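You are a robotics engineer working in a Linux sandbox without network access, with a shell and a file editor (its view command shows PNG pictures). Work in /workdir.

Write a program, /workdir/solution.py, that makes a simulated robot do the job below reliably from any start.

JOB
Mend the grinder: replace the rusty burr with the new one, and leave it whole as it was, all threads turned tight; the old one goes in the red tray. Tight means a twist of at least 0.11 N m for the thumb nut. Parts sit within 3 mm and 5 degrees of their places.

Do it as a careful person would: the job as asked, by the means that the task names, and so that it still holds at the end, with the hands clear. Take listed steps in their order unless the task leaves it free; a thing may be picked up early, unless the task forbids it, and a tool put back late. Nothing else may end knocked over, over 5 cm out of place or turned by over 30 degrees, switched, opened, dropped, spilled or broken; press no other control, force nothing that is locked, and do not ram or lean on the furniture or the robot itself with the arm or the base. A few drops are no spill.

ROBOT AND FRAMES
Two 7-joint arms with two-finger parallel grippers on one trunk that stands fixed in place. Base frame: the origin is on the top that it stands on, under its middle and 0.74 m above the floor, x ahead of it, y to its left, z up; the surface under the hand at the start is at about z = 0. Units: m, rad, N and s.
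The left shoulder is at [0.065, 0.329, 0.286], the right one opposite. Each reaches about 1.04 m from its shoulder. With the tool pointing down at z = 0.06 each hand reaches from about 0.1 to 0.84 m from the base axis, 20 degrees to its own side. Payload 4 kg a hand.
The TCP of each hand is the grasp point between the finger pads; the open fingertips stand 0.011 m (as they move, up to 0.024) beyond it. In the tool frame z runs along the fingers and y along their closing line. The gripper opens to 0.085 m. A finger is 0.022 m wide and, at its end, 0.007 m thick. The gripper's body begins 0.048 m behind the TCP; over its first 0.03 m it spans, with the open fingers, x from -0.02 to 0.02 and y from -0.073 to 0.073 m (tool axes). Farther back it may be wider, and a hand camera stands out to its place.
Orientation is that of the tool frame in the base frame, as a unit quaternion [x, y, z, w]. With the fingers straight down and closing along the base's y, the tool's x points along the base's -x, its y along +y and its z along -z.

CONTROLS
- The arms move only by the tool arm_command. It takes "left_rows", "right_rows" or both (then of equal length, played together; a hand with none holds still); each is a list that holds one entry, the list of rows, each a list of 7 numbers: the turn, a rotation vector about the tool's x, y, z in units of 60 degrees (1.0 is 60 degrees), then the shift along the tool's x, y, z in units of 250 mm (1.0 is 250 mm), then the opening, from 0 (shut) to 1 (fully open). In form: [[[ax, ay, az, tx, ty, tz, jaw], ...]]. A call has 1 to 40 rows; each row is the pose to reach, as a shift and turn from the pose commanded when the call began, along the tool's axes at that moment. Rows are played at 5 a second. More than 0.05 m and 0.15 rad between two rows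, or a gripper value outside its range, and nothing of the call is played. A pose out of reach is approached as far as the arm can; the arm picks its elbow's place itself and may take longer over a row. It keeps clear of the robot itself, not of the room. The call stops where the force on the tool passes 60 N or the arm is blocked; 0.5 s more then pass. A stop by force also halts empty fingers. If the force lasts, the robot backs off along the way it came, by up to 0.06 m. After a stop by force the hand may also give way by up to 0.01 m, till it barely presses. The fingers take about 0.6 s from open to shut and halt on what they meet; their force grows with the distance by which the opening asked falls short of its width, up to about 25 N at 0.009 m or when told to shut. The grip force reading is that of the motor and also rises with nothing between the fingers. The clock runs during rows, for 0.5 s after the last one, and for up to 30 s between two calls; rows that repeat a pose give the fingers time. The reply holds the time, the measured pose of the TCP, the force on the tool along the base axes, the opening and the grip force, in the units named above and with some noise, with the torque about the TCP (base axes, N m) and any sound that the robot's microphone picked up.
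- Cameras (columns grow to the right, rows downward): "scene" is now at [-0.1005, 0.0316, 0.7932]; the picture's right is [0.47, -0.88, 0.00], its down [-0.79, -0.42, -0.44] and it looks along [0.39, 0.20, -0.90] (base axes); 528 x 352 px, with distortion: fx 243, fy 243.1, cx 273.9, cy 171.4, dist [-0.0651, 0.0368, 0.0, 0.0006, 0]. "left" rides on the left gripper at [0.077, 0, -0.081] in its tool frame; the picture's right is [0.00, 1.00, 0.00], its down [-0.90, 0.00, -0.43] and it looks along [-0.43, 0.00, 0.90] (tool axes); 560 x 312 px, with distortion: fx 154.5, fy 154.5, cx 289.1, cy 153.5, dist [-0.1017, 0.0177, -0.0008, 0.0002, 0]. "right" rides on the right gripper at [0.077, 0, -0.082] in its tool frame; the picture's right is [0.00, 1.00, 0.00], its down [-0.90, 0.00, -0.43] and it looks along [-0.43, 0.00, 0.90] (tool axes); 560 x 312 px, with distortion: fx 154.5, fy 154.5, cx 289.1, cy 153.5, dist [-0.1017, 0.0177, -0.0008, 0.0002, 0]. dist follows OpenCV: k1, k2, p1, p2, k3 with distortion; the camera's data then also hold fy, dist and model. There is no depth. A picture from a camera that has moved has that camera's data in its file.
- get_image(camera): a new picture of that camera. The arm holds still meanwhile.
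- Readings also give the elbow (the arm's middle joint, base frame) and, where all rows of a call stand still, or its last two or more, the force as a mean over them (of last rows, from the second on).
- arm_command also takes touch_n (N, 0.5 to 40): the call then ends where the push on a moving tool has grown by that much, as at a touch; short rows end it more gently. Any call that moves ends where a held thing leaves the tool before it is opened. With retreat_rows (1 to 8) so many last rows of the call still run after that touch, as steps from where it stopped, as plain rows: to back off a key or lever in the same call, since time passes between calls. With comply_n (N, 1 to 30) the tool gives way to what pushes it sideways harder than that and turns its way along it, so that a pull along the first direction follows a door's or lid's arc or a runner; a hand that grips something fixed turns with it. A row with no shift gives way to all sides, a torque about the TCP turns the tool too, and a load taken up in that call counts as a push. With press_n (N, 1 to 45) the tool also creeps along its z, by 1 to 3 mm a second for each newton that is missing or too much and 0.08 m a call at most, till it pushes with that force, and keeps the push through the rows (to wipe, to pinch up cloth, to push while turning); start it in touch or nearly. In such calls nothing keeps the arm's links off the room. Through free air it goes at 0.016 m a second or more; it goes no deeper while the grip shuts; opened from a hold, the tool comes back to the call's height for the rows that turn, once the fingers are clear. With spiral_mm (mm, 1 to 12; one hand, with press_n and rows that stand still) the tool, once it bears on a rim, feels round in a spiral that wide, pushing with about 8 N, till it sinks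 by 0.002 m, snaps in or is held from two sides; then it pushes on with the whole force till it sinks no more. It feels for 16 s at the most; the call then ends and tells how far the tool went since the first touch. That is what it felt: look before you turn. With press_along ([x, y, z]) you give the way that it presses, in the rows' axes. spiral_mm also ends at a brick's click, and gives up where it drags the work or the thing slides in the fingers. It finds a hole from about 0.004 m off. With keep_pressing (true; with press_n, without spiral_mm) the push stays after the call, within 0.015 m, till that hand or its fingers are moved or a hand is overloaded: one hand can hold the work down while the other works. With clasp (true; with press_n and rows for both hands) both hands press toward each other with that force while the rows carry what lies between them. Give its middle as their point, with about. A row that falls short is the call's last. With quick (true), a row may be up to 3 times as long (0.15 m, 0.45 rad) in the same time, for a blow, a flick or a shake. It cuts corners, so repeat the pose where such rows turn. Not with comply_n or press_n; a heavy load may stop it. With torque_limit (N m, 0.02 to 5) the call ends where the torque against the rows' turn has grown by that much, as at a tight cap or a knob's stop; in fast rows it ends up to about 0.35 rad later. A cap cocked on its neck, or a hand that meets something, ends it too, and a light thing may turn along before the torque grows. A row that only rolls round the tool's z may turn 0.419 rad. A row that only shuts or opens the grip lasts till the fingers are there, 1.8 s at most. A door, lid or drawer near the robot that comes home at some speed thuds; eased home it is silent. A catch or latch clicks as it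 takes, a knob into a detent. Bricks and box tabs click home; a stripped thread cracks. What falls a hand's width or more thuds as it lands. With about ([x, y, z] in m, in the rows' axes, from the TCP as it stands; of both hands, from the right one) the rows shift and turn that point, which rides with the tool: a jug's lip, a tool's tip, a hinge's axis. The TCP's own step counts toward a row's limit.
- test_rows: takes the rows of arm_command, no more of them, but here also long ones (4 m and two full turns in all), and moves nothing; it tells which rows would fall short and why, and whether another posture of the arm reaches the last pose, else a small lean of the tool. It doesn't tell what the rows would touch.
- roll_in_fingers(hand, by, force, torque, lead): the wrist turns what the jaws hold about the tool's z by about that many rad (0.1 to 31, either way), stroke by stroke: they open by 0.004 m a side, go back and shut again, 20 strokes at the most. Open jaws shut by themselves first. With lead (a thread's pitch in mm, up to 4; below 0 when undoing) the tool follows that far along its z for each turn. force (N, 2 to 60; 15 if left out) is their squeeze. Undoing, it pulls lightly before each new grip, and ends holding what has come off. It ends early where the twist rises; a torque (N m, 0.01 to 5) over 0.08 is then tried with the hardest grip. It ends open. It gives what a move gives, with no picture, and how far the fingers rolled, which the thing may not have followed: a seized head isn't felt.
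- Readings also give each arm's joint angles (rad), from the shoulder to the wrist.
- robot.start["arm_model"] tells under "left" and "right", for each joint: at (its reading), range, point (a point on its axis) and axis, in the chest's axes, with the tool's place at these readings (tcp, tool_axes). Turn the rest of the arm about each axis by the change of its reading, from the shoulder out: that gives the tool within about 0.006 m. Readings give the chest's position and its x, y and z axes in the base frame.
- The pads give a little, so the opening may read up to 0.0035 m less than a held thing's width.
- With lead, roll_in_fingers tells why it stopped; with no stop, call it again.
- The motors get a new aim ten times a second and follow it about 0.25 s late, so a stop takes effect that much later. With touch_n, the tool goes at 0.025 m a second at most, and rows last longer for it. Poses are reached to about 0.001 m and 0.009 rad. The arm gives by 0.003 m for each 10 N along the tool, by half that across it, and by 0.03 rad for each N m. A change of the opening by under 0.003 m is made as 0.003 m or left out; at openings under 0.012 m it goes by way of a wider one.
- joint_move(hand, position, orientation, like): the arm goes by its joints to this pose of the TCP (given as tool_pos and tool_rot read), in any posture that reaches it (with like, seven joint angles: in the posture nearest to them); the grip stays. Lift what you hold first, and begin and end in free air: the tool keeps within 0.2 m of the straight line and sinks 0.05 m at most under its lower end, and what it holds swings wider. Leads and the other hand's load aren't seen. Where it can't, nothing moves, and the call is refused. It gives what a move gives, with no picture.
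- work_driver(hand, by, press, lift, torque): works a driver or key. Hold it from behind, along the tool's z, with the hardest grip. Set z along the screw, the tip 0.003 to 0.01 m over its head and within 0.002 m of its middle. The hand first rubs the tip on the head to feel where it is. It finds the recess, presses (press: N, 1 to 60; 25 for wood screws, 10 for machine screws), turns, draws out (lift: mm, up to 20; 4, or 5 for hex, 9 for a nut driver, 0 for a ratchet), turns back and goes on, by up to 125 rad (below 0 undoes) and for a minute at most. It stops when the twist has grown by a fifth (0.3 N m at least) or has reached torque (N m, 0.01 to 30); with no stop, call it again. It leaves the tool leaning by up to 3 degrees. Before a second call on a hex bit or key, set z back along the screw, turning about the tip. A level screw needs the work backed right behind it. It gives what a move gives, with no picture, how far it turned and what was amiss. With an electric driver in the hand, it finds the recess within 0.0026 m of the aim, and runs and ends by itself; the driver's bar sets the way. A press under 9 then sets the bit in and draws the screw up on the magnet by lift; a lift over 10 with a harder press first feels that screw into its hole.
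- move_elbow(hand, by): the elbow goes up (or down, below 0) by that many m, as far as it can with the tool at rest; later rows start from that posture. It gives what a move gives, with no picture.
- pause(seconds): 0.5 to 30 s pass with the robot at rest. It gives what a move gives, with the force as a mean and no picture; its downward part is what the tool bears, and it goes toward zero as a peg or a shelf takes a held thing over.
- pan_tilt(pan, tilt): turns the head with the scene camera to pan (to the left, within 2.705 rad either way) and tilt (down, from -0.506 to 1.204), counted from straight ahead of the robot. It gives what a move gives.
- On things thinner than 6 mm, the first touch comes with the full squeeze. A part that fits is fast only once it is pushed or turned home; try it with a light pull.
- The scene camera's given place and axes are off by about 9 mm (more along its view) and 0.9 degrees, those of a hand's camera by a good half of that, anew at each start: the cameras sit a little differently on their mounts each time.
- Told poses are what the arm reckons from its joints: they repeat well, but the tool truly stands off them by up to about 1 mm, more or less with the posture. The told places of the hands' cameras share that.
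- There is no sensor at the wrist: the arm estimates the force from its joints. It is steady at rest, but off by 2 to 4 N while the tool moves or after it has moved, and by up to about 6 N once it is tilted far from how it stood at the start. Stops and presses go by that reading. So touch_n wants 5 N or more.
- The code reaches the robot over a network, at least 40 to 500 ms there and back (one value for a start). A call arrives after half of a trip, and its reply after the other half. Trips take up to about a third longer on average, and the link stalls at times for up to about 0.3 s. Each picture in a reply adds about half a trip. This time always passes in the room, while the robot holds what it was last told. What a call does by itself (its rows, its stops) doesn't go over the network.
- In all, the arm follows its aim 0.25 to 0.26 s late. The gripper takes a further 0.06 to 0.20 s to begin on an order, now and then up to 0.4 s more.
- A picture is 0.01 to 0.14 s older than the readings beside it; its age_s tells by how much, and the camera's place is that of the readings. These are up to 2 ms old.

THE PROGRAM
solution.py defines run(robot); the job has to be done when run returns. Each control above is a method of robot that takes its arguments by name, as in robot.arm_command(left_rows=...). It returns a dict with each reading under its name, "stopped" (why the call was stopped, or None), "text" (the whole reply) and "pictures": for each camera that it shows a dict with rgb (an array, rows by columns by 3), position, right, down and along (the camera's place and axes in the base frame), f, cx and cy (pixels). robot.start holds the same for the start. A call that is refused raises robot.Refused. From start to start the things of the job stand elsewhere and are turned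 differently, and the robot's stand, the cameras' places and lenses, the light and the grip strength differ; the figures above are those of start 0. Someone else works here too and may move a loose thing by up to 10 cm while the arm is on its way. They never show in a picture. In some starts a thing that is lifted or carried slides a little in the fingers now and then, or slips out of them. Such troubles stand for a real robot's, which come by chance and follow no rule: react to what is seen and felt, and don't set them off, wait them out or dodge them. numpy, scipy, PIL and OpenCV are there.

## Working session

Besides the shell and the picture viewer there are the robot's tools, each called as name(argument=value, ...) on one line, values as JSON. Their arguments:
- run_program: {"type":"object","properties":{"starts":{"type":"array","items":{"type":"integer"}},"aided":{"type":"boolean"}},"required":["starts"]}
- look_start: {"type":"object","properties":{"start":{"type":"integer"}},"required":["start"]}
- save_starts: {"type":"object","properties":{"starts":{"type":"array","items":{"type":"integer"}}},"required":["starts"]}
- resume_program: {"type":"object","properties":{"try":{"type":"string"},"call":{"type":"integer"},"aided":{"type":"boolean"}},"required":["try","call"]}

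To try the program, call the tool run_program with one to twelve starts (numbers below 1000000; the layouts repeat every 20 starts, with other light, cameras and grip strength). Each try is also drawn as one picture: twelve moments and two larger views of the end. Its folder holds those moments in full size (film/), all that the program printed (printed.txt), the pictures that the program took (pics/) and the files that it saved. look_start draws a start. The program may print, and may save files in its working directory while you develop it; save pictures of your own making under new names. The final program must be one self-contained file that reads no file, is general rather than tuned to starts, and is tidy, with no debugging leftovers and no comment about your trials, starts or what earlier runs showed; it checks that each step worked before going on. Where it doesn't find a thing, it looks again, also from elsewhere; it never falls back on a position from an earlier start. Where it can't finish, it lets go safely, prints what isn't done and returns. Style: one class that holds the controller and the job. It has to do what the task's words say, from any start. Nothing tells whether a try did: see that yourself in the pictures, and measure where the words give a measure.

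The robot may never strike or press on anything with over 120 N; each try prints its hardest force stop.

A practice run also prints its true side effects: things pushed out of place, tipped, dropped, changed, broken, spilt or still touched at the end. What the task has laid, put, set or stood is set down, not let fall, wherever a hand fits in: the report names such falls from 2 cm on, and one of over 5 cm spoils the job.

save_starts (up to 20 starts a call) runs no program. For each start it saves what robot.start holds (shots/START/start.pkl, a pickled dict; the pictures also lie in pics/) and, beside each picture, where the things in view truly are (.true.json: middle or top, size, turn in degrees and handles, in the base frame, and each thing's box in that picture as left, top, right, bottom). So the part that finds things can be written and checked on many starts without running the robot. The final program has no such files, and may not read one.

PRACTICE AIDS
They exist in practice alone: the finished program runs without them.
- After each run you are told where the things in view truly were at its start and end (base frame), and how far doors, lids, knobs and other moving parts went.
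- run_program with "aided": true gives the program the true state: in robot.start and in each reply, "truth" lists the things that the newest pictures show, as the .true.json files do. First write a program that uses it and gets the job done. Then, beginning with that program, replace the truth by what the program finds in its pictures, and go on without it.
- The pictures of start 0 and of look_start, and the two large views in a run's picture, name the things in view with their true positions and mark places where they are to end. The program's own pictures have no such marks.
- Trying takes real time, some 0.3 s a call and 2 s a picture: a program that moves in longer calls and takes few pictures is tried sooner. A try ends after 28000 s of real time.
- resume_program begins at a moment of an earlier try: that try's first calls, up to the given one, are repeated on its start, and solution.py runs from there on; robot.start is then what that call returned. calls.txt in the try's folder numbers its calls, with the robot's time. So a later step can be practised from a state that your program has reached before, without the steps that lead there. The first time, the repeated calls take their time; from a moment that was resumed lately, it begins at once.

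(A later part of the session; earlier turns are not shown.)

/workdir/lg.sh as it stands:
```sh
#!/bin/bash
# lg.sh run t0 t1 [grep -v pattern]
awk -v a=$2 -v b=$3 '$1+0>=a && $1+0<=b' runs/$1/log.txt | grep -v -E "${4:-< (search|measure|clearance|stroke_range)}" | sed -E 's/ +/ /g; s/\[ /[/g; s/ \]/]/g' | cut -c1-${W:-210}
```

```bash
cd /workdir; ./lg.sh 022_start8 341 505 "< (search|measure|clearance|stroke_range|lower)|look " | sed -E 's/ q \[[^]]*\]//; s/joints \[[^]]*\]//; s/ F \[[^]]*\]//' | cut -c1-170 | grep -v -E "^[0-9.]+ @.* ok" ; echo; ./lg.sh 022_start12 160 285 "< (search|measure|clearance|stroke_range|lower)|look " | sed -E 's/ q \[[^]]*\]//; s/joints \[[^]]*\]//; s/ F \[[^]]*\]//' | cut -c1-170
```

```text
 341.1 @ [0.3346 0.1538 0.1098 3.2671 0.] ok gap 0.0379 
 341.1 IDENT thumb nut near [0.399 0.162 0.014] 0.91 [0.399 0.163 0.] z0.000 t180 ; 0.66 [0.41 0.158 4.294] z0.000 t90 TRUE ([0.399, 0.161, 0.01], 180, 113.0, [0.0, 0.019
 341.1 HUNT thumb nut [0.399 0.163 0.] 0.0 tilt 180 true ([0.399, 0.161, 0.01], 180)
 341.1 > set_right (thumb nut) 
 346.3 @ [0.4141 0.1453 0.2202 2.2689 -0.384] ok gap 0.0439 
 346.3 > seize (thumb nut, [0.414 0.1453 0.064 2.2689 -0.384], [0.4044 0.1568 0.0269 2.2689 -0.384]) 
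 353.4 @ [0.4147 0.1458 0.064 2.2689 -0.384] ok gap 0.0439 
 355.9 @ [0.4047 0.157 0.0266 2.2689 -0.384] ok gap 0.0439 
 357.2 @ [0.4046 0.1569 0.0268 2.2689 -0.384] ok gap 0.0259 
 357.2 < seize True
 360.0 @ [0.4134 0.1446 0.2198 2.2689 -0.384] ok gap 0.0259 
 360.0 < free_spot ([0.54 -0.29 3.1237], 3.1237)
 367.8 @ [0.5233 -0.289 0.0968 3.1237 1.1519] ok gap 0.0259 
 367.8 > set_down (thumb nut, [0.54 -0.29 3.1237], 0.0000, 3.1237) 
 369.1 @ [0.5233 -0.2902 0.0622 3.1237 1.1519] ok gap 0.0259 
 372.2 @ [0.5232 -0.2904 0.0214 3.1244 1.1605] NO gap 0.0259 goal [0.523 -0.2897 0.014 3.1237 1.1519] stopped in row 2 (left hand): the force on the tool c
 373.7 @ [0.5231 -0.2902 0.0214 3.1244 1.1549] NO gap 0.0259 goal [0.523 -0.2897 0.014 3.1237 1.1519] stopped in row 1 (left hand): the force on the tool c
 373.7 < land 0.0034
 375.4 @ [0.5231 -0.2901 0.0213 3.1244 1.1549] ok gap 0.0444 
 376.6 @ [0.5226 -0.2894 0.0963 3.1244 1.1549] ok gap 0.0444 
 376.6 > hunt (thumb nut) 
 376.6 > look_down ([0.54 -0.29], 0.2600) 
 381.3 @ [0.3754 -0.1962 0.2594 2.6237 0.5] ok gap 0.0444 
 381.3 IDENT thumb nut near [0.54 -0.29] 0.81 [0.532 -0.292 1.937] z0.000 t90 ; 0.76 [0.544 -0.29 0.] z0.000 t0 ; 0.43 [0.688 -0.13 0.681] z0.000 t90 TRUE ([0.539, -0.291
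 381.3 > look_down ([0.5463 -0.287 0.0133], 0.1100) 
 386.3 @ [0.4365 -0.2253 0.1116 2.6323 0.5] ok gap 0.0444 
 386.3 IDENT thumb nut near [0.545 -0.287 0.013] 0.79 [0.532 -0.289 1.518] z0.000 t90 ; 0.75 [0.542 -0.29 0.] z0.000 t0 TRUE ([0.539, -0.291, 0.013], 90, 89.0, [-0.003, 0
 386.3 HUNT thumb nut [0.532 -0.289 1.518] 0.0 tilt 90 true ([0.539, -0.291, 0.013], 90)
 386.3 > set_right (thumb nut) 
 390.9 @ [0.519 -0.2892 0.2187 3.0892 0.4363] ok gap 0.0444 
 390.9 > seize (thumb nut, [0.5199 -0.2885 0.0632 3.0892 0.4363], [0.5368 -0.2894 0.0269 3.0892 0.4363]) 
 398.0 @ [0.5202 -0.2883 0.0634 3.0892 0.4363] ok gap 0.0444 
 400.5 @ [0.5368 -0.2892 0.0269 3.0892 0.4363] ok gap 0.0444 
 401.9 @ [0.5367 -0.2893 0.027 3.0892 0.4363] ok gap 0.0259 
 401.9 < seize True
 405.8 @ [0.5203 -0.2886 0.2209 3.0892 0.4363] ok gap 0.0259 
 405.8 < free_spot ([0.4 0.11 1.3543], 1.3543)
 412.4 @ [0.4018 0.1144 0.1019 1.3543 0.4363] ok gap 0.0259 
 412.4 > set_down (thumb nut, [0.4 0.11 1.3543], 0.0000, 1.3543) 
 413.8 @ [0.4007 0.1143 0.067 1.3543 0.4363] ok gap 0.0259 
 416.7 @ [0.4008 0.1137 0.0269 1.3546 0.4344] NO gap 0.0259 goal [0.4009 0.1142 0.0189 1.3543 0.4363] stopped in row 2 (left hand): the force on the too
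 418.0 @ [0.4011 0.1139 0.0269 1.3546 0.4344] NO gap 0.0259 goal [0.4009 0.1142 0.0189 1.3543 0.4363] stopped in row 1 (left hand): the force on the too
 418.0 < land 0.0040
 419.4 @ [0.4011 0.1139 0.0269 1.3546 0.4344] ok gap 0.0439 
 420.8 @ [0.4012 0.1148 0.102 1.3546 0.4344] ok gap 0.0439 
 420.8 > hunt (thumb nut) 
 420.8 > look_down ([0.4 0.11], 0.2600) 
 420.8 unpoised at 0 of 9 [0.4012 0.1148 0.1397 1.3546 0.4344] 0.9
 420.8 > swing_to ([0.3757 0.1703 0.26 1.9543 0.]) 
 422.6 @ [0.4008 0.1146 0.2549 1.3546 0.4344] ok gap 0.0439 
 426.6 < joint_move True
 426.6 @ [0.3767 0.1707 0.2599 1.9543 0.] ok gap 0.0439 
 427.7 @ [0.3757 0.1705 0.2596 1.9543 0.] ok gap 0.0439 
 427.7 IDENT thumb nut near [0.4 0.11] 0.71 [0.404 0.121 6.021] z0.000 t90 ; 0.66 [0.401 0.113 0.] z0.000 t0 ; 0.32 [0.32 -0.05 4.032] z0.000 t90 TRUE ([0.401, 0.111, 0.0
 427.7 > look_down ([0.4 0.1069 0.0133], 0.1100) 
 432.5 @ [0.3651 0.1603 0.1106 2.1481 0.] ok gap 0.0439 
 432.5 IDENT thumb nut near [0.4 0.108 0.013] 0.74 [0.403 0.122 6.074] z0.000 t90 ; 0.64 [0.401 0.112 0.] z0.000 t0 TRUE ([0.401, 0.111, 0.013], 90, -11.0, [-0.003, 0.03]
 432.5 HUNT thumb nut [0.403 0.122 6.074] 0.0 tilt 90 true ([0.401, 0.111, 0.013], 90)
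 432.5 > set_right (thumb nut) 
 437.8 @ [0.3955 0.0918 0.2196 1.3614 -0.384] ok gap 0.0439 
 437.8 > seize (thumb nut, [0.3968 0.0906 0.064 1.3614 -0.384], [0.3999 0.1053 0.0269 1.3614 -0.384]) 
 445.7 @ [0.3971 0.0893 0.0648 1.3614 -0.384] ok gap 0.0439 
 448.2 @ [0.3993 0.1058 0.0267 1.3614 -0.384] ok gap 0.0439 
 449.6 @ [0.3992 0.1057 0.0267 1.3614 -0.384] ok gap 0.0259 
 449.6 < seize True
 452.5 @ [0.3973 0.0907 0.2206 1.3614 -0.384] ok gap 0.0259 
 452.5 < free_spot ([0.56 -0.31 3.1283], 3.1283)
 452.5 unpoised at 23 of 35 [0.5462 -0.3098 0.2078 3.1283 0.55] 0.9
 452.5 > swing_to ([0.5462 -0.3098 0.0928 3.1283 1.1519]) 
 454.9 @ [0.3967 0.0905 0.3576 1.3614 -0.384] ok gap 0.0259 
 463.8 < joint_move True
 463.8 @ [0.5465 -0.3099 0.3575 3.1283 1.1519] ok gap 0.0259 
 466.2 @ [0.5462 -0.31 0.0929 3.1283 1.1519] ok gap 0.0259 
 466.2 > set_down (thumb nut, [0.56 -0.31 3.1283], 0.0000, 3.1283) 
 467.6 @ [0.5459 -0.3101 0.0587 3.1283 1.1519] ok gap 0.0259 
 470.6 @ [0.5462 -0.3102 0.0199 3.1283 1.1505] NO gap 0.0259 goal [0.5462 -0.3098 0.0098 3.1283 1.1519] stopped in row 2 (left hand): the force on the tool 
 472.1 @ [0.5462 -0.3098 0.0198 3.1299 1.1577] NO gap 0.0259 goal [0.5462 -0.3098 0.0098 3.1283 1.1519] stopped in row 1 (left hand): the force on the too
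 472.1 < land 0.0060
 473.3 @ [0.5462 -0.3098 0.0195 3.1299 1.1577] ok gap 0.0439 
 474.6 @ [0.5466 -0.3091 0.0927 3.1299 1.1577] ok gap 0.0439 
 474.6 > hunt (thumb nut) 
 474.6 > look_down ([0.56 -0.31], 0.2600) 
 474.6 unpoised at 8 of 16 [0.5466 -0.3091 0.215 3.1299 0.55] 0.9
 474.6 > swing_to ([0.394 -0.2164 0.26 2.6283 0.5]) 
 477.0 @ [0.5489 -0.3093 0.3645 3.1299 1.1577] ok gap 0.0439 
 480.3 < joint_move True
 480.3 @ [0.3942 -0.2166 0.3654 2.6283 0.5] ok gap 0.0439 
 481.9 @ [0.3937 -0.2159 0.2601 2.6283 0.5] ok gap 0.0439 
 481.9 IDENT thumb nut near [0.56 -0.31] 0.86 [0.559 -0.308 0.] z0.000 t0 ; 0.80 [0.558 -0.318 3.142] z0.000 t90 ; 0.39 [0.685 -0.133 3.56] z0.000 t90 TRUE ([0.557, -0.31
 481.9 > look_down ([0.5588 -0.3083 0.015], 0.1100) 
 485.7 @ [0.4502 -0.2475 0.1096 2.6284 0.5] ok gap 0.0439 
 485.7 IDENT thumb nut near [0.559 -0.308 0.014] 0.90 [0.559 -0.31 0.] z0.000 t0 ; 0.82 [0.567 -0.315 4.136] z0.000 t90 TRUE ([0.557, -0.311, 0.01], 0, 14.0, [0.0, 0.019]
 485.7 HUNT thumb nut [0.559 -0.31 0.] 0.0 tilt 0 true ([0.557, -0.311, 0.01], 0)
 485.7 > take_upright (thumb nut) 
 485.7 > locate_part (thumb nut) 
 485.7 unpoised at 7 of 11 [0.5123 -0.2487 0.215 2.228 0.] 0.9
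 485.7 > swing_to ([0.5123 -0.2487 0.102 2.228 0.]) 
 489.3 @ [0.4497 -0.2462 0.365 2.6284 0.5] ok gap 0.0379 
 489.3 < joint_move False
 489.3 @ [0.4497 -0.2462 0.365 2.628 0.4996] NO gap 0.0379 goal [0.5123 -0.2487 0.215 2.228 0.] left joints allow a turn about the tool's z of: [3.84, -2
 489.3 > swing_to ([0.481 -0.2474 0.2335 2.428 0.2498]) 
 491.8 < joint_move True
 491.8 @ [0.4809 -0.2475 0.2744 2.428 0.2498] ok gap 0.0379 
 491.8 > swing_to ([0.5123 -0.2487 0.102 2.228 0.]) 
 491.8 < joint_move False
 491.8 @ [0.4809 -0.2475 0.2744 2.427 0.2512] NO gap 0.0379 goal [0.5123 -0.2487 0.215 2.228 0.] 
 491.8 unpoised at 2 of 7 [0.5019 -0.2483 0.215 2.2943 0.0837] 1.5
 491.8 > swing_to ([0.5123 -0.2487 0.102 2.228 0.]) 
 491.8 < joint_move False
 491.8 @ [0.4809 -0.2475 0.2744 2.427 0.2512] NO gap 0.0379 goal [0.5123 -0.2487 0.215 2.228 0.] 
 491.8 > swing_to ([0.4966 -0.2481 0.1882 2.3275 0.1256]) 
 494.3 < joint_move True
 494.3 @ [0.4963 -0.2483 0.2155 2.3275 0.1256] ok gap 0.0379 
 494.3 > swing_to ([0.5123 -0.2487 0.102 2.228 0.]) 
 494.3 < joint_move False
 494.3 @ [0.4963 -0.2483 0.2155 2.3257 0.1248] NO gap 0.0379 goal [0.5123 -0.2487 0.215 2.228 0.] 
 496.1 @ [0.4999 -0.2479 0.2148 2.3038 0.0976] NO gap 0.0379 goal [0.5123 -0.2487 0.102 2.228 0.] left hand out of reach, approached as far as the arm c
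 496.1 > swing_to ([0.5123 -0.2487 0.102 2.228 0.]) 
 496.1 < joint_move False
 496.1 @ [0.4999 -0.2479 0.2148 2.3038 0.0976] NO gap 0.0379 goal [0.5123 -0.2487 0.215 2.228 0.] left hand out of reach, approached as far as the arm c
 496.1 > swing_to ([0.5061 -0.2483 0.1584 2.2659 0.0488]) 
 496.1 < joint_move False
 496.1 @ [0.4999 -0.2479 0.2148 2.3038 0.0976] NO gap 0.0379 goal [0.5061 -0.2483 0.215 2.2659 0.0488] left hand out of reach, approached as far as the 
 498.3 @ [0.5006 -0.2465 0.2144 2.2975 0.0957] NO gap 0.0379 goal [0.5123 -0.2487 0.102 2.228 0.] left hand out of reach, approached as far as the arm c
 498.3 > swing_to ([0.5123 -0.2487 0.102 2.228 0.]) 
 498.3 < joint_move False
 498.3 @ [0.5006 -0.2465 0.2144 2.2975 0.0957] NO gap 0.0379 goal [0.5123 -0.2487 0.215 2.228 0.] left hand out of reach, approached as far as the arm c
 498.3 > swing_to ([0.5065 -0.2476 0.1582 2.2627 0.0479]) 
 498.3 < joint_move False
 498.3 @ [0.5006 -0.2465 0.2144 2.2975 0.0957] NO gap 0.0379 goal [0.5065 -0.2476 0.215 2.2627 0.0479] left hand out of reach, approached as far as the 
 498.3 > withdraw () 
 500.3 @ [0.5005 -0.2466 0.2142 2.2975 0.0957] ok gap 0.0499 
 501.7 @ [0.4995 -0.2459 0.2229 2.2959 0.1021] NO gap 0.0499 goal [0.5005 -0.2466 0.3 2.2975 0.0957] left hand out of reach, approached as far as the arm
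 501.7 end; cpu 29 left

 160.3 @ [0.3759 -0.0621 0.1789 1.8683 0.] ok gap 0.0269 
 164.6 @ [0.3714 -0.0586 0.1796 5.8683 0.] ok gap 0.0269 
 165.4 @ [0.3716 -0.0587 0.1813 5.8683 0.] ok gap 0.0269 
 166.2 @ [0.3728 -0.0624 0.1846 5.8683 0.] ok gap 0.0269 
 166.2 < nut_is_free True
 166.2 > pull_off (thumb nut) 
 167.2 @ [0.3725 -0.0624 0.1997 5.8683 0.] ok gap 0.0269 
 167.2 > lay_aside (thumb nut) 
 167.2 < free_spot ([0.18 0.07 5.6336], 5.6336)
 167.2 unpoised at 0 of 8 [0.3725 -0.0624 0.217 5.8683 0.] 0.9
 167.2 > swing_to ([0.2413 0.0234 0.157 5.6336 0.]) 
 169.3 @ [0.3728 -0.0628 0.3673 5.8683 0.] ok gap 0.0269 
 172.9 < joint_move False
 172.9 @ [0.2424 0.0232 0.3674 5.6378 0.] NO gap 0.0000 goal [0.2413 0.0234 0.367 5.6336 0.] stopped (right hand): the held thing left the tool; the command
 172.9 > recover (thumb nut) 
 174.1 @ [0.2425 0.0232 0.3673 5.6378 0.] ok gap 0.0378 
 174.8 @ [0.2425 0.0232 0.3674 5.6378 0.] ok gap 0.0378 
 174.8 > grasp (thumb nut) 
 174.8 > hunt (thumb nut) 
 174.8 > look_down ([0.2424 0.0232], 0.2600) 
 176.4 @ [0.2634 -0.0387 0.26 5.0484 0.] ok gap 0.0378 
 176.4 IDENT thumb nut near [0.242 0.023] 0.85 [0.332 0.065 0.] z0.000 t180 ; 0.81 [0.337 0.072 5.76] z0.000 t90 ; 0.32 [0.319 -0.048 3.875] z0.000 t90 TRUE ([0.332, 0.06
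 176.4 > look_down ([0.3323 0.0653 0.004], 0.1100) 
 181.8 @ [0.3979 0.068 0.11 6.3191 0.] ok gap 0.0378 
 181.8 IDENT thumb nut near [0.332 0.065 0.014] 0.89 [0.332 0.064 0.] z0.000 t180 ; 0.66 [0.342 0.06 4.346] z0.000 t90 TRUE ([0.332, 0.065, 0.01], 180, 117.0, [0.0, 0.019
 181.8 HUNT thumb nut [0.332 0.064 0.] 0.0 tilt 180 true ([0.332, 0.065, 0.01], 180)
 181.8 > set_right (thumb nut) 
 186.6 @ [0.3311 0.0872 0.2202 4.7124 -0.384] ok gap 0.0441 
 186.6 > seize (thumb nut, [0.3318 0.0873 0.064 4.7124 -0.384], [0.3318 0.0723 0.0269 4.7124 -0.384]) 
 193.4 @ [0.3323 0.0876 0.0633 4.7124 -0.384] ok gap 0.0441 
 195.6 @ [0.3321 0.0714 0.0271 4.7124 -0.384] ok gap 0.0441 
 196.8 @ [0.3318 0.0717 0.0272 4.7124 -0.384] ok gap 0.0269 
 196.8 < seize True
 199.5 @ [0.3314 0.0875 0.2205 4.7124 -0.384] ok gap 0.0269 
 199.5 < free_spot ([0.38 0.35 5.1793], 5.1793)
 205.0 @ [0.3892 0.3342 0.0974 5.1793 1.1519] ok gap 0.0269 
 205.0 > set_down (thumb nut, [0.38 0.35 5.1793], 0.0000, 5.1793) 
 206.1 @ [0.388 0.3339 0.0615 5.1793 1.1519] ok gap 0.0269 
 208.8 @ [0.3885 0.3343 0.0215 5.1788 1.1564] NO gap 0.0269 goal [0.3881 0.3339 0.014 5.1793 1.1519] stopped in row 2 (right hand): the force on the tool
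 209.9 @ [0.3884 0.3342 0.0214 5.1816 1.1575] NO gap 0.0269 goal [0.3881 0.3339 0.014 5.1793 1.1519] stopped in row 1 (right hand): the force on the tool 
 209.9 < land 0.0034
 211.1 @ [0.3884 0.3342 0.0214 5.1816 1.1575] ok gap 0.0441 
 212.1 @ [0.388 0.3337 0.0962 5.1816 1.1575] ok gap 0.0441 
 212.1 > hunt (thumb nut) 
 212.1 > look_down ([0.38 0.35], 0.2600) 
 215.9 @ [0.3725 0.1603 0.2613 4.6793 0.5] ok gap 0.0441 
 215.9 IDENT thumb nut near [0.38 0.35] 0.59 [0.381 0.351 0.] z0.000 t0 ; 0.57 [0.382 0.359 6.231] z0.000 t90 TRUE ([0.382, 0.351, 0.014], 90, -153.0, [-0.004, 0.031])
 215.9 > look_down ([0.3811 0.3508 0.015], 0.1100) 
 219.9 @ [0.355 0.2918 0.1105 4.2784 0.] ok gap 0.0441 
 219.9 IDENT thumb nut near [0.381 0.351 0.014] 0.79 [0.386 0.341 3.613] z0.000 t90 ; 0.66 [0.383 0.349 0.] z0.000 t0 TRUE ([0.382, 0.351, 0.014], 90, -153.0, [-0.004, 0.
 219.9 HUNT thumb nut [0.386 0.341 3.613] 0.0 tilt 90 true ([0.382, 0.351, 0.014], 90)
 219.9 > set_right (thumb nut) 
 225.2 @ [0.3905 0.3312 0.219 5.1836 0.4363] ok gap 0.0441 
 225.2 > seize (thumb nut, [0.3914 0.3309 0.0632 5.1836 0.4363], [0.3837 0.346 0.0269 5.1836 0.4363]) 
 232.1 @ [0.392 0.3302 0.0623 5.1836 0.4363] ok gap 0.0441 
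 234.2 @ [0.3845 0.3453 0.0268 5.1836 0.4363] ok gap 0.0441 
 235.4 @ [0.384 0.3454 0.028 5.1836 0.4363] ok gap 0.0265 
 235.4 < seize True
 238.0 @ [0.3912 0.3317 0.219 5.1836 0.4363] ok gap 0.0265 
 238.0 < free_spot ([0.16 0.09 5.391], 5.3910)
 240.0 @ [0.2924 0.2265 0.2184 5.2633 0.4344] NO gap 0.0000 goal [0.1633 0.0859 0.1019 5.391 0.4363] stopped in row 5 (right hand): the held thing left th
 240.0 > recover (thumb nut) 
 241.0 @ [0.2928 0.2267 0.2185 5.2633 0.4344] ok gap 0.0378 
 241.8 @ [0.2927 0.2267 0.2184 5.2633 0.4344] ok gap 0.0378 
 241.8 > grasp (thumb nut) 
 241.8 > hunt (thumb nut) 
 241.8 > look_down ([0.2924 0.2265], 0.2600) 
 243.6 @ [0.305 0.162 0.2603 4.9254 0.] ok gap 0.0378 
 243.6 IDENT thumb nut near [0.292 0.226] TRUE ([0.391, 0.516, 0.014], 90, -114.0, [-0.005, 0.033])
 243.6 > look_down ([0.4656 0.3265], 0.2600) 
 246.7 @ [0.4386 0.1385 0.2599 4.5653 0.5] ok gap 0.0378 
 246.7 IDENT thumb nut near [0.466 0.326] 0.55 [0.381 0.518 1.518] z0.000 t90 ; 0.53 [0.389 0.519 0.] z0.000 t0 TRUE ([0.391, 0.516, 0.014], 90, -114.0, [-0.005, 0.033])
 246.7 > look_down ([0.3958 0.5177 0.0133], 0.1100) 
 250.4 @ [0.4006 0.3475 0.2164 4.7409 0.5] ok gap 0.0378 
 250.4 IDENT thumb nut near [0.394 0.518 0.013] 0.53 [0.402 0.516 4.608] z0.000 t90 ; 0.47 [0.392 0.517 0.] z0.000 t0 TRUE ([0.391, 0.516, 0.014], 90, -114.0, [-0.005, 0.
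 250.4 > look_down ([0.2924 0.4265], 0.2600) 
 254.6 @ [0.2742 0.2354 0.258 4.621 0.5] ok gap 0.0378 
 254.6 IDENT thumb nut near [0.292 0.426] 0.51 [0.384 0.52 1.152] z0.000 t90 ; 0.43 [0.393 0.514 0.] z0.000 t0 TRUE ([0.391, 0.516, 0.014], 90, -114.0, [-0.005, 0.033])
 254.6 > look_down ([0.1192 0.3265], 0.2600) 
 257.6 @ [0.1419 0.1376 0.259 4.8306 0.5] ok gap 0.0378 
 257.6 IDENT thumb nut near [0.119 0.326] 0.52 [0.385 0.522 0.995] z0.000 t90 ; 0.44 [0.394 0.517 0.] z0.000 t0 TRUE ([0.391, 0.516, 0.014], 90, -114.0, [-0.005, 0.033])
 257.6 > look_down ([0.1192 0.1265], 0.2600) 
 260.1 @ [0.1252 0.0619 0.2591 4.7951 0.] ok gap 0.0378 
 260.1 IDENT thumb nut near [0.119 0.127] TRUE ([0.391, 0.516, 0.014], 90, -114.0, [-0.005, 0.033])
 260.1 > look_down ([0.2924 0.0265], 0.2600) 
 262.8 @ [0.269 -0.0346 0.2609 4.3461 0.] ok gap 0.0378 
 262.8 IDENT thumb nut near [0.292 0.026] 0.31 [0.317 -0.041 4.555] z0.000 t90 ; 0.31 [0.314 -0.049 1.257] z0.062 t90 ; 0.25 [0.305 -0.039 0.] z0.000 t0 TRUE ([0.391, 0.5
 262.8 > look_down ([0.4656 0.1265], 0.2600) 
 265.9 @ [0.4339 0.0699 0.2615 4.1932 0.] ok gap 0.0378 
 265.9 IDENT thumb nut near [0.466 0.126] 0.21 [0.589 -0.132 2.147] z0.000 t90 ; 0.16 [0.599 -0.13 0.] z0.000 t0 TRUE ([0.391, 0.516, 0.014], 90, -114.0, [-0.005, 0.033])
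 265.9 IDENT thumb nut near [0.292 0.226] 0.34 [0.307 -0.032 0.785] z0.000 t90 ; 0.26 [0.317 -0.042 0.] z0.000 t0 ; 0.22 [0.304 -0.053 1.571] z0.062 t90 TRUE ([0.391, 0.5
 265.9 HUNT thumb nut [0.402 0.516 4.608] 0.0 tilt 90 true ([0.391, 0.516, 0.014], 90)
 265.9 > set_right (thumb nut) 
 265.9 unpoised at 10 of 16 [0.3679 0.4246 0.2289 3.2847 0.55] 0.9
 265.9 > swing_to ([0.35 0.5213 0.22 3.0369 0.7854]) 
 271.3 @ [0.4325 0.0701 0.3648 4.1932 0.] ok gap 0.0441 
 271.3 < joint_move False
 271.3 @ [0.4325 0.0701 0.3648 4.1933 0.0086] NO gap 0.0441 goal [0.35 0.5213 0.22 3.0369 0.7854] right joints allow a turn about the tool's z of: [3.665, 
 271.3 > swing_to ([0.3912 0.2957 0.2924 3.6151 0.397]) 
 275.3 < joint_move True
 275.3 @ [0.3911 0.2952 0.3501 3.6151 0.397] ok gap 0.0441 
 275.3 > swing_to ([0.35 0.5213 0.22 3.0369 0.7854]) 
 275.3 < joint_move False
 275.3 @ [0.3911 0.2952 0.3501 3.6178 0.4001] NO gap 0.0441 goal [0.35 0.5213 0.22 3.0369 0.7854] 
 275.3 unpoised at 3 of 9 [0.3676 0.4244 0.2758 3.2858 0.55] 1.5
 275.3 > swing_to ([0.35 0.5213 0.22 3.0369 0.7854]) 
 275.3 < joint_move False
 275.3 @ [0.3911 0.2952 0.3501 3.6178 0.4001] NO gap 0.0441 goal [0.35 0.5213 0.22 3.0369 0.7854] 
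 275.3 > swing_to ([0.3705 0.4083 0.2851 3.3273 0.5928]) 
 275.3 < joint_move False
 275.3 @ [0.3911 0.2952 0.3501 3.6178 0.4001] NO gap 0.0441 goal [0.3705 0.4083 0.2851 3.3273 0.5928] 
 277.8 @ [0.3774 0.3681 0.3067 3.4289 0.5217] NO gap 0.0441 goal [0.35 0.5213 0.22 3.0369 0.7854] right hand out of reach, approached as far as the arm 
 277.8 > swing_to ([0.35 0.5213 0.22 3.0369 0.7854]) 
 277.8 < joint_move False
 277.8 @ [0.3774 0.3681 0.3067 3.4289 0.5217] NO gap 0.0441 goal [0.35 0.5213 0.22 3.0369 0.7854] right hand out of reach, approached as far as the arm 
 277.8 > swing_to ([0.3637 0.4447 0.2633 3.2329 0.6535]) 
 277.8 < joint_move False
 277.8 @ [0.3774 0.3681 0.3067 3.4289 0.5217] NO gap 0.0441 goal [0.3637 0.4447 0.2633 3.2329 0.6535] right hand out of reach, approached as far as the 
 279.4 @ [0.3772 0.3706 0.3035 3.4191 0.5297] NO gap 0.0441 goal [0.35 0.5213 0.22 3.0369 0.7854] right hand out of reach, approached as far as the arm c
 279.4 > swing_to ([0.35 0.5213 0.22 3.0369 0.7854]) 
 279.4 < joint_move False
 279.4 @ [0.3772 0.3706 0.3035 3.4191 0.5297] NO gap 0.0441 goal [0.35 0.5213 0.22 3.0369 0.7854] right hand out of reach, approached as far as the arm c
 279.4 > swing_to ([0.3636 0.446 0.2617 3.228 0.6575]) 
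 279.4 < joint_move False
 279.4 @ [0.3772 0.3706 0.3035 3.4191 0.5297] NO gap 0.0441 goal [0.3636 0.446 0.2617 3.228 0.6575] right hand out of reach, approached as far as the arm
 279.4 > withdraw () 
 280.7 @ [0.3772 0.3706 0.3036 3.4191 0.5297] ok gap 0.0562 
 281.5 @ [0.3772 0.3706 0.3036 3.4191 0.5297] ok gap 0.0562 
 281.5 end; cpu 30 right
```

```bash
cd /workdir; grep -n -E "INHAND|done " runs/022_start9/log.txt | cut -c1-140; ./lg.sh 022_start9 560 710 "< (search|measure|clearance|stroke_range|lower)" | sed -E 's/ q \[[^]]*\]//; s/joints \[[^]]*\]//' | cut -c1-175 | head -120
```

```text
174: 204.0   INHAND thumb nut ahead -1.0 aside -0.4 foot 0.1 tilt 1 gap 0.0267 
184: 213.8 done thumb nut lay_aside
209: 230.4   INHAND crank ahead 2.4 aside -0.3 foot -13.2 tilt 8 gap 0.0232 yawerr -0.5
218: 239.6 done crank lay_aside
243: 258.6   INHAND cover ahead 0.5 aside -0.9 foot -0.6 tilt 0 gap 0.0236 
253: 269.2 done cover lay_aside
278: 290.5   INHAND hopper ahead 2.1 aside 1.1 foot -1.5 tilt 1 gap 0.0043 
288: 301.1 done hopper lay_aside
313: 325.1   INHAND ring burr ahead 0.2 aside -1.3 foot -1.1 tilt 0 gap 0.0499 
323: 336.7 done ring burr lay_aside
348: 359.4   INHAND rusty burr ahead 2.1 aside 0.4 foot -2.1 tilt 1 gap 0.0170 
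362: 370.8 done rusty burr scrap
397: 394.2   INHAND new burr ahead 0.2 aside -0.3 foot -0.4 tilt 0 gap 0.0177 
419: 411.0 done new burr build_in
445: 429.8   INHAND ring burr ahead 1.0 aside -0.7 foot -0.8 tilt 0 gap 0.0508 
467: 447.7 done ring burr build_in
493: 466.6   INHAND hopper ahead 1.0 aside 0.6 foot -2.6 tilt 1 gap 0.0031 
515: 482.8 done hopper build_in
541: 500.1   INHAND cover ahead -0.6 aside -0.5 foot 0.4 tilt 0 gap 0.0232 
563: 513.9 done cover build_in
589: 532.3   INHAND crank ahead -82.4 aside 2.1 foot 0.4 tilt 0 gap 0.0257 yawerr -2.6
628: 609.3   INHAND crank ahead -78.2 aside 5.7 foot -33.0 tilt 28 gap 0.0248 yawerr -9.5
633: 615.9   INHAND crank ahead -77.5 aside 5.8 foot -31.7 tilt 27 gap 0.0248 yawerr -8.7
638: 621.9   INHAND crank ahead -77.7 aside 7.1 foot -31.0 tilt 26 gap 0.0248 yawerr -8.7
643: 627.1   INHAND crank ahead -78.2 aside 6.8 foot -32.1 tilt 27 gap 0.0248 yawerr -9.1
648: 633.0   INHAND crank ahead -77.6 aside 5.5 foot -32.8 tilt 28 gap 0.0248 yawerr -9.2
655: 640.6   INHAND crank ahead -78.4 aside 5.2 foot -32.9 tilt 27 gap 0.0248 yawerr -9.6
660: 646.5   INHAND crank ahead -78.2 aside 6.8 foot -32.0 tilt 27 gap 0.0248 yawerr -9.4
670: 655.5   INHAND crank ahead -77.5 aside 6.5 foot -32.3 tilt 27 gap 0.0248 yawerr -9.2
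699: 682.3   INHAND crank ahead -79.5 aside 5.5 foot -33.9 tilt 27 gap 0.0248 yawerr -9.2
719: 695.6   INHAND crank ahead -78.9 aside 5.8 foot -33.6 tilt 27 gap 0.0248 yawerr -9.1
 560.8 @ [0.5173 0.1127 0.1837 3.2757 0.004] ok F [-1.9 0. 9.] gap 0.0257 
 560.8 @ [0.5173 0.1127 0.1837 3.2557 0.] NO F [-1.9 0. 9.] gap 0.0257 left joints allow a turn about the tool's z of: [4.363, -3.316] | the left tool went since the firs
 562.2 @ [0.5181 0.1131 0.1832 3.2717 0.0057] NO F [2. 0.6 1.] gap 0.0251 goal [0.5173 0.1127 0.158 3.2557 0.] stopped in row 1 (left hand): the force on the tool changed
 563.7 @ [0.5177 0.1127 0.183 3.2737 0.0039] NO F [1. 0.5 0.7] gap 0.0251 goal [0.5173 0.1127 0.158 3.2557 0.] stopped in row 1 (left hand): the force on the tool changed
 563.7 < land 0.0210
 563.7 > feel_for_hole () 
 581.2 @ [0.521 0.1143 0.1806 3.2737 0.0039] ok F [0.5 1.1 8.9] gap 0.0251 
 581.2 @ [0.521 0.1143 0.1806 3.2898 0.0041] NO F [0.5 1.1 8.9] gap 0.0251 left joints allow a turn about the tool's z of: [4.363, -3.316] | the left tool went since the
 582.6 @ [0.5215 0.1139 0.1802 3.2816 0.0021] NO F [0.4 -0.7 0.3] gap 0.0251 goal [0.521 0.1143 0.158 3.2898 0.0041] stopped in row 1 (left hand): the force on the tool c
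 584.0 @ [0.5208 0.1138 0.1803 3.2816 0.0041] NO F [-0.1 -1.2 1.7] gap 0.0251 goal [0.521 0.1143 0.158 3.2898 0.0041] stopped in row 1 (left hand): the force on the tool 
 584.0 < land 0.0183
 584.0 > feel_for_hole () 
 601.5 @ [0.5193 0.1149 0.1787 3.2816 0.0041] ok F [1.5 -0.1 9.5] gap 0.0251 
 601.5 @ [0.5193 0.1149 0.1787 3.2977 0.0037] NO F [1.5 -0.1 9.5] gap 0.0251 left joints allow a turn about the tool's z of: [4.363, -3.316] | the left tool went since th
 603.0 @ [0.5197 0.1161 0.1772 3.2816 0.0056] NO F [1.8 0.9 -2.8] gap 0.0248 goal [0.5193 0.1149 0.158 3.2977 0.0037] stopped in row 1 (left hand): the force on the tool c
 604.5 @ [0.5197 0.1159 0.1765 3.2737 0.01] NO F [3.2 1.2 0.3] gap 0.0248 goal [0.5193 0.1149 0.158 3.2977 0.0037] stopped in row 1 (left hand): the force on the tool cha
 604.5 < land 0.0145
 604.5 < put_on False
 606.3 @ [0.5186 0.1165 0.2163 3.2737 0.01] ok F [0.1 -0.3 -2.] gap 0.0248 
 606.3 > lay_aside (crank) 
 606.3 < free_spot ([0.441 0.3013 3.4115], 3.4115)
 609.3 @ [0.3663 0.281 0.157 3.4115 0.] ok F [0.4 0.5 0.3] gap 0.0248 
 609.3 look 35 left here [0.3663 0.281 0.157 3.4115 0.] 
 609.3 INHAND crank ahead -78.2 aside 5.7 foot -33.0 tilt 28 gap 0.0248 yawerr -9.5
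 609.3 < is_bare False
 609.3 < free_spot ([0.3605 -0.0678 1.0945], 1.0945)
 615.9 @ [0.3961 0.0002 0.1557 1.0945 0.] ok F [1.1 0.7 1.] gap 0.0248 
 615.9 look 36 left here [0.3961 0.0002 0.1557 1.0945 0.] 
 615.9 INHAND crank ahead -77.5 aside 5.8 foot -31.7 tilt 27 gap 0.0248 yawerr -8.7
 615.9 < is_bare False
 615.9 < free_spot ([0.1182 -0.1379 0.1875], 0.1875)
 621.9 @ [0.1937 -0.1245 0.158 0.1875 0.] ok F [-0.9 0.9 0.8] gap 0.0248 
 621.9 look 37 left here [0.1937 -0.1245 0.158 0.1875 0.] 
 621.9 INHAND crank ahead -77.7 aside 7.1 foot -31.0 tilt 26 gap 0.0248 yawerr -8.7
 621.9 < is_bare False
 621.9 < free_spot ([0.3356 0.1477 1.4677], 1.4677)
 627.1 @ [0.3434 0.2256 0.1551 1.4677 0.] ok F [2.5 0.1 0.8] gap 0.0248 
 627.1 look 38 left here [0.3434 0.2256 0.1551 1.4677 0.] 
 627.1 INHAND crank ahead -78.2 aside 6.8 foot -32.1 tilt 27 gap 0.0248 yawerr -9.1
 627.1 < is_bare False
 627.1 < free_spot ([0.6024 0.3079 3.0923], 3.0923)
 633.0 @ [0.5255 0.3112 0.1528 3.0923 0.] ok F [-2. 0. -1.1] gap 0.0248 
 633.0 look 39 left here [0.5255 0.3112 0.1528 3.0923 0.] 
 633.0 INHAND crank ahead -77.6 aside 5.5 foot -32.8 tilt 28 gap 0.0248 yawerr -9.2
 633.0 < is_bare False
 633.0 > withdraw () 
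 633.0 > lay_aside (crank) 
 633.0 < free_spot ([0.255 -0.1898 1.9305], 1.9305)
 640.6 @ [0.2283 -0.1178 0.1599 1.9305 0.] ok F [-0.3 2.3 0.2] gap 0.0248 
 640.6 look 40 left here [0.2283 -0.1178 0.1599 1.9305 0.] 
 640.6 INHAND crank ahead -78.4 aside 5.2 foot -32.9 tilt 27 gap 0.0248 yawerr -9.6
 640.6 < is_bare False
 640.6 < free_spot ([0.3255 0.2279 1.6995], 1.6995)
 646.5 @ [0.3152 0.305 0.155 1.6995 0.] ok F [0.1 0. -0.9] gap 0.0248 
 646.5 look 41 left here [0.3152 0.305 0.155 1.6995 0.] 
 646.5 INHAND crank ahead -78.2 aside 6.8 foot -32.0 tilt 27 gap 0.0248 yawerr -9.4
 646.5 < is_bare False
 646.5 < free_spot ([-0.1624 0.1276 0.0562], 0.0562)
 646.5 unpoised at 2 of 23 [0.2866 0.2926 0.216 1.5821 0.] 0.9
 646.5 > swing_to ([-0.0856 0.1319 0.156 0.0562 0.]) 
 649.4 @ [0.3153 0.3036 0.256 1.6995 0.] ok F [0.7 -0.5 0.1] gap 0.0248 
 654.0 < joint_move True
 654.0 @ [-0.0861 0.1317 0.2555 0.0562 0.] ok F [0.9 -0.6 1.5] gap 0.0248 
 655.5 @ [-0.0849 0.1325 0.1563 0.0562 0.] ok F [-0.1 -0.7 1.5] gap 0.0248 
 655.5 look 42 left here [-0.0849 0.1325 0.1563 0.0562 0.] 
 655.5 INHAND crank ahead -77.5 aside 6.5 foot -32.3 tilt 27 gap 0.0248 yawerr -9.2
 655.5 < is_bare False
 655.5 < free_spot ([0.2608 -0.2781 3.425], 3.4250)
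 662.2 @ [-0.1237 0.0686 0.2156 1.006 0.0018] NO F [0.6 -1.6 1.1] gap 0.0248 goal [0.1346 -0.2165 0.216 2.7771 0.] left hand out of reach, approached as far as the arm c
 662.2 WARN left hand out of reach, approached as far as the arm can: row 12 (row 12: the arm would meet the robot's body; short by 0.034 m and 0.017 rad)
 662.2 > swing_to ([0.1869 -0.2996 0.156 3.425 0.]) 
 663.5 @ [-0.124 0.0693 0.2564 1.006 0.0018] ok F [0.4 0.2 -0.7] gap 0.0248 
 663.5 < joint_move False
 663.5 @ [-0.124 0.0693 0.2564 1.006 -0.001] NO F [0.4 0.2 -0.7] gap 0.0248 goal [0.1869 -0.2996 0.2553 3.425 0.] left joints allow a turn about the tool's z of: [3.142, 
 663.5 > swing_to ([0.0314 -0.1152 0.2062 2.2155 -0.0005]) 
 663.5 < joint_move False
 663.5 @ [-0.124 0.0693 0.2564 1.006 -0.001] NO F [0.4 0.2 -0.7] gap 0.0248 goal [0.0314 -0.1152 0.256 2.2155 -0.0005] left joints allow a turn about the tool's z of: [3.
 665.4 @ [-0.1233 0.067 0.2555 1.0222 -0.001] NO F [1. -0.2 -0.5] gap 0.0248 goal [0.1869 -0.2996 0.156 3.425 0.] left hand out of reach, approached as far as the arm ca
 665.4 WARN left hand out of reach, approached as far as the arm can: row 1 (row 1: the arm would meet the robot's body; short by 0.012 m and 0.105 rad)
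 665.4 > swing_to ([0.1869 -0.2996 0.156 3.425 0.]) 
 665.4 < joint_move False
 665.4 @ [-0.1233 0.067 0.2555 1.0222 -0.001] NO F [1. -0.2 -0.5] gap 0.0248 goal [0.1869 -0.2996 0.2553 3.425 0.] left hand out of reach, approached as far as the arm c
 665.4 WARN left hand out of reach, approached as far as the arm can: row 1 (row 1: the arm would meet the robot's body; short by 0.012 m and 0.105 rad)
 665.4 > swing_to ([0.0318 -0.1163 0.2057 2.2236 -0.0005]) 
 665.4 < joint_move False
 665.4 @ [-0.1233 0.067 0.2555 1.0222 -0.001] NO F [1. -0.2 -0.5] gap 0.0248 goal [0.0318 -0.1163 0.256 2.2236 -0.0005] left hand out of reach, approached as far as the 
 665.4 WARN left hand out of reach, approached as far as the arm can: row 1 (row 1: the arm would meet the robot's body; short by 0.012 m and 0.105 rad)
 667.3 @ [-0.1234 0.0671 0.2556 1.0212 0.0017] NO F [0.9 -0.3 -0.5] gap 0.0248 goal [0.1869 -0.2996 0.156 3.425 0.] left hand out of reach, approached as far as the arm 
 667.3 WARN left hand out of reach, approached as far as the arm can: row 1 (row 1: the arm would meet the robot's body; short by 0.013 m and 0.122 rad)
 667.3 > swing_to ([0.1869 -0.2996 0.156 3.425 0.]) 
 680.8 < joint_move True
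 680.8 @ [0.1866 -0.2997 0.2549 3.425 0.] ok F [1.4 -0.5 0.1] gap 0.0248 
 682.3 @ [0.1872 -0.3 0.1569 3.425 0.] ok F [1.7 -0.1 0.4] gap 0.0248 
 682.3 look 43 left here [0.1872 -0.3 0.1569 3.425 0.] 
 682.3 INHAND crank ahead -79.5 aside 5.5 foot -33.9 tilt 27 gap 0.0248 yawerr -9.2
 682.3 < is_bare False
 682.3 < free_spot ([0.0404 -0.1568 3.457], 3.4570)
 687.5 @ [0.1609 -0.2852 0.2151 3.4305 0.0023] NO F [0.2 1. 0.1] gap 0.0248 goal [-0.0328 -0.1807 0.156 3.457 0.] left hand out of reach, approached as far as the arm ca
 687.5 WARN left hand out of reach, approached as far as the arm can: row 4 (row 4: the arm would meet the other arm; short by 0.033 m and 0.0 rad)
 687.5 > swing_to ([-0.0328 -0.1807 0.156 3.457 0.]) 
 688.8 @ [0.161 -0.2848 0.2564 3.4305 0.0023] ok F [-0.7 0.6 -0.2] gap 0.0248 
 688.8 < joint_move False
 688.8 @ [0.161 -0.2848 0.2564 3.4327 0.002] NO F [-0.7 0.6 -0.2] gap 0.0248 goal [-0.0328 -0.1807 0.256 3.457 0.] left joints allow a turn about the tool's z of: [1.047
 688.8 > swing_to ([0.0641 -0.2328 0.2062 3.4449 0.001]) 
 688.8 < joint_move False
 688.8 @ [0.161 -0.2848 0.2564 3.4327 0.002] NO F [-0.7 0.6 -0.2] gap 0.0248 goal [0.0641 -0.2328 0.256 3.4449 0.001] left joints allow a turn about the tool's z of: [1.
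 690.8 @ [0.1455 -0.2762 0.248 3.4327 0.0017] NO F [1.6 1.7 -1.3] gap 0.0248 goal [-0.0328 -0.1807 0.156 3.457 0.] left hand out of reach, approached as far as the arm c
 690.8 WARN left hand out of reach, approached as far as the arm can: row 1 (row 1: the arm would meet the other arm; short by 0.014 m and 0.0 rad)
 690.8 > swing_to ([-0.0328 -0.1807 0.156 3.457 0.]) 
 691.9 @ [0.145 -0.2762 0.2557 3.4327 0.0017] ok F [0.7 0.8 -0.8] gap 0.0248 
 694.1 < joint_move True
 694.1 @ [-0.0326 -0.1799 0.2556 3.457 0.] ok F [-0.9 1.2 1.] gap 0.0248 
 695.6 @ [-0.0332 -0.1817 0.1566 3.457 0.] ok F [1.7 1.4 1.9] gap 0.0248 
 695.6 look 44 left here [-0.0332 -0.1817 0.1566 3.457 0.] 
 695.6 INHAND crank ahead -78.9 aside 5.8 foot -33.6 tilt 27 gap 0.0248 yawerr -9.1
 695.6 < is_bare False
 702.7 @ [-0.0332 -0.1821 0.0243 3.457 0.] ok F [-0.6 0. 4.9] gap 0.0248 
 702.7 < land -0.0017
 704.4 @ [-0.0331 -0.182 0.0242 3.457 0.] ok F [-0.6 -1.1 0.8] gap 0.0369 
 706.8 @ [-0.0329 -0.181 0.2981 3.457 0.] ok F [0.9 0. 1.4] gap 0.0369 
```

```bash
cd /workdir; ./lg.sh 022_start9 513 534 "XXX" | sed -E 's/ q \[[^]]*\]//; s/joints \[[^]]*\]//' | cut -c1-175;  ./lg.sh 022_start9 222 240 "XXX" | sed -E 's/ q \[[^]]*\]//; s/joints \[[^]]*\]//' | cut -c1-175; ls runs/022_start9/pics | grep png | tr '\n' ' '; grep -h "INHAND crank" runs/022_*/log.txt | cut -c1-120 | grep -v "ahead -7"
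```

```text
 513.9 @ [0.4554 0.156 0.2258 2.4857 0.] ok F [0.7 -1.6 -0.7] gap 0.0397 
 513.9 look 32 left here [0.4554 0.156 0.2258 2.4857 0.] 
 513.9 < search ([0.5166 0.1083 3.2749], 0.9982)
 513.9 < measure ([0.5165 0.1096 3.2743], [0.0003], 1.0000)
 513.9 MILL [0.5165 0.1096 3.2743] err mm [0.5 -0.4] deg -0.4
 513.9 < shows_on_mill True
 513.9 < build_in True
 513.9 done cover build_in
 513.9 > shift (crank, build_in) 
 513.9 > grasp (crank) 
 513.9 > take_upright (crank) 
 513.9 > locate_part (crank) 
 513.9 < clearance 0.0750
 518.4 @ [0.3253 0.2703 0.1013 3.4115 0.] ok F [1.5 -1.4 -1.] gap 0.0397 
 518.4 look 33 left here [0.3253 0.2703 0.1013 3.4115 0.] 
 518.4 < search ([0.4395 0.3013 3.4115], 0.9843)
 518.4 < measure ([0.4404 0.3018 3.4127], [0.0001 -0.0002 0.0004], 0.8267)
 518.4 PART crank 3.41267069728542 [0.4404 0.3018 3.4127] err mm [0.5 0.4] tilt 0 deg 0.5
 518.4 < clearance 0.0750
 522.1 @ [0.4408 0.3017 0.1004 3.4127 0.] ok F [0.1 0.4 0.1] gap 0.0397 
 522.1 > seize (crank, [0.4404 0.3018 0.041 3.4127 0.], [0.4404 0.3018 0.026 3.4127 0.]) 
 525.4 @ [0.4399 0.3013 0.0416 3.4127 0.] ok F [0.6 -0.3 1.9] gap 0.0397 
 525.4 < lower 0.0006
 527.0 @ [0.4408 0.3013 0.0254 3.4127 0.] ok F [-1. 0. 1.3] gap 0.0397 
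 527.0 < lower -0.0006
 528.3 @ [0.4408 0.3012 0.0259 3.4127 0.] ok F [-0.7 -0.1 2.1] gap 0.0257 
 528.3 < seize True
 528.3 < take_upright True
 528.3 > build_in (crank) 
 528.3 > put_on (crank, 0.1360) 
 528.3 > locate_mill (crank) 
 532.3 @ [0.4414 0.1008 0.2156 3.2743 0.] ok F [-0.2 0.6 -0.7] gap 0.0257 
 532.3 look 34 left here [0.4414 0.1008 0.2156 3.2743 0.] 
 532.3 INHAND crank ahead -82.4 aside 2.1 foot 0.4 tilt 0 gap 0.0257 yawerr -2.6
 532.3 < search ([0.5165 0.1096 3.2743], 1.0064)
 532.3 < measure ([0.5163 0.1094 3.2751], [0.0003], 1.0000)
 532.3 MILL [0.5163 0.1094 3.2751] err mm [0.3 -0.6] deg -0.4
 222.6 @ [0.5167 0.1108 0.1773 3.2631 0.] ok F [1.3 -0.6 0.5] gap 0.0409 
 222.6 < lower 0.0003
 224.1 @ [0.5178 0.111 0.1626 3.2631 0.] ok F [0.8 0.5 1.1] gap 0.0409 
 224.1 < lower 0.0006
 225.6 @ [0.5178 0.1107 0.1627 3.2631 0.] ok F [1.4 -0.1 0.9] gap 0.0232 
 225.6 < seize True
 225.6 < take_upright True
 225.6 > pull_off (crank) 
 227.3 @ [0.5179 0.1109 0.1899 3.2631 0.] ok F [1.8 -0.5 -1.1] gap 0.0232 
 227.3 > lay_aside (crank) 
 227.3 < free_spot ([0.441 0.3013 3.4115], 3.4115)
 230.4 @ [0.3666 0.2808 0.1562 3.4115 0.] ok F [-1.6 1.5 0.1] gap 0.0232 
 230.4 look 10 left here [0.3666 0.2808 0.1562 3.4115 0.] 
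 230.4 INHAND crank ahead 2.4 aside -0.3 foot -13.2 tilt 8 gap 0.0232 yawerr -0.5
 230.4 < is_bare True
 230.4 > set_down (crank, [0.441 0.3013 3.4115], 0.0000, 3.4115) 
 234.1 @ [0.4403 0.3017 0.0654 3.4115 0.] ok F [0.7 1.7 1.] gap 0.0232 
 237.0 @ [0.441 0.3013 0.0247 3.4124 -0.0037] NO F [0.7 -1.4 3.7] gap 0.0232 goal [0.4412 0.3014 0.018 3.4115 0.] stopped in row 2 (left hand): the force on the tool cha
 237.0 < lower 0.0067
 237.0 < land 0.0027
 238.3 @ [0.4414 0.3012 0.0244 3.4124 -0.0037] ok F [1. -1.6 2.5] gap 0.0403 
 239.6 @ [0.4418 0.3007 0.1018 3.4124 -0.0037] ok F [0.1 0.4 0.9] gap 0.0403 
 239.6 done crank lay_aside
 239.6 > shift (cover, lay_aside) 
 239.6 > grasp (cover) 
 239.6 > take_upright (cover) 
 239.6 > locate_mill (cover) 
000_left.png 000_right.png 000_scene.png 004_left.png 008_left.png 011_left.png 014_left.png 019_left.png 021_left.png 024_left.png 115_left.png 123_left.png 131_left.png 138_left.png 146_left.png 153_left.png 162_left.png 170_left.png 178_left.png 186_left.png 194_left.png 201_left.png 206_left.png 208_left.png 214_left.png 224_left.png 226_left.png 233_left.png 243_left.png 245_left.png 251_left.png 261_left.png 263_left.png 270_left.png 279_left.png 281_left.png 288_left.png 308_left.png 310_left.png 312_left.png 314_left.png 316_left.png 319_left.png 321_left.png 325_left.png 337_left.png 346_left.png  203.5   INHAND crank ahead 1.6 aside -0.4 foot -12.1 tilt 8 gap 0.0232 yawerr 0.3
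 463.4   INHAND crank ahead -0.4 aside 0.7 foot -0.3 tilt 0 gap 0.0232 yawerr -0.0
 197.0   INHAND crank ahead -0.7 aside 0.7 foot -12.0 tilt 8 gap 0.0231 yawerr -0.4
 434.9   INHAND crank ahead 1.1 aside 0.6 foot -1.0 tilt 0 gap 0.0231 yawerr -0.4
 211.0   INHAND crank ahead 1.8 aside -0.9 foot -12.0 tilt 8 gap 0.0233 yawerr 0.8
 473.8   INHAND crank ahead -0.8 aside 0.0 foot -0.7 tilt 0 gap 0.0233 yawerr 0.2
 219.2   INHAND crank ahead 1.5 aside -0.8 foot -15.2 tilt 11 gap 0.0232 yawerr 0.2
 552.9   INHAND crank ahead -1.0 aside -0.8 foot -0.4 tilt 0 gap 0.0232 yawerr -0.1
 285.9   INHAND crank ahead 0.9 aside -0.7 foot -12.6 tilt 8 gap 0.0230 yawerr -0.8
 529.4   INHAND crank ahead -1.1 aside -0.2 foot -0.2 tilt 0 gap 0.0230 yawerr -1.0
 241.7   INHAND crank ahead 1.6 aside 0.4 foot -11.6 tilt 8 gap 0.0232 yawerr 0.4
 596.7   INHAND crank ahead -1.0 aside -0.1 foot -0.2 tilt 0 gap 0.0232 yawerr 0.3
 203.4   INHAND crank ahead 2.6 aside -0.1 foot -18.3 tilt 12 gap 0.0232 yawerr -0.7
 463.8   INHAND crank ahead -0.5 aside -1.0 foot 0.3 tilt 0 gap 0.0232 yawerr 0.1
 254.4   INHAND crank ahead 2.7 aside 0.1 foot -11.2 tilt 8 gap 0.0231 yawerr 0.2
 540.3   INHAND crank ahead -0.2 aside 0.5 foot 0.1 tilt 0 gap 0.0231 yawerr 0.8
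 197.1   INHAND crank ahead -1.2 aside 0.9 foot -12.8 tilt 8 gap 0.0232 yawerr -0.1
 480.1   INHAND crank ahead -0.1 aside 0.3 foot 0.3 tilt 0 gap 0.0232 yawerr -0.4
 230.4   INHAND crank ahead 2.4 aside -0.3 foot -13.2 tilt 8 gap 0.0232 yawerr -0.5
 532.3   INHAND crank ahead -82.4 aside 2.1 foot 0.4 tilt 0 gap 0.0257 yawerr -2.6
```

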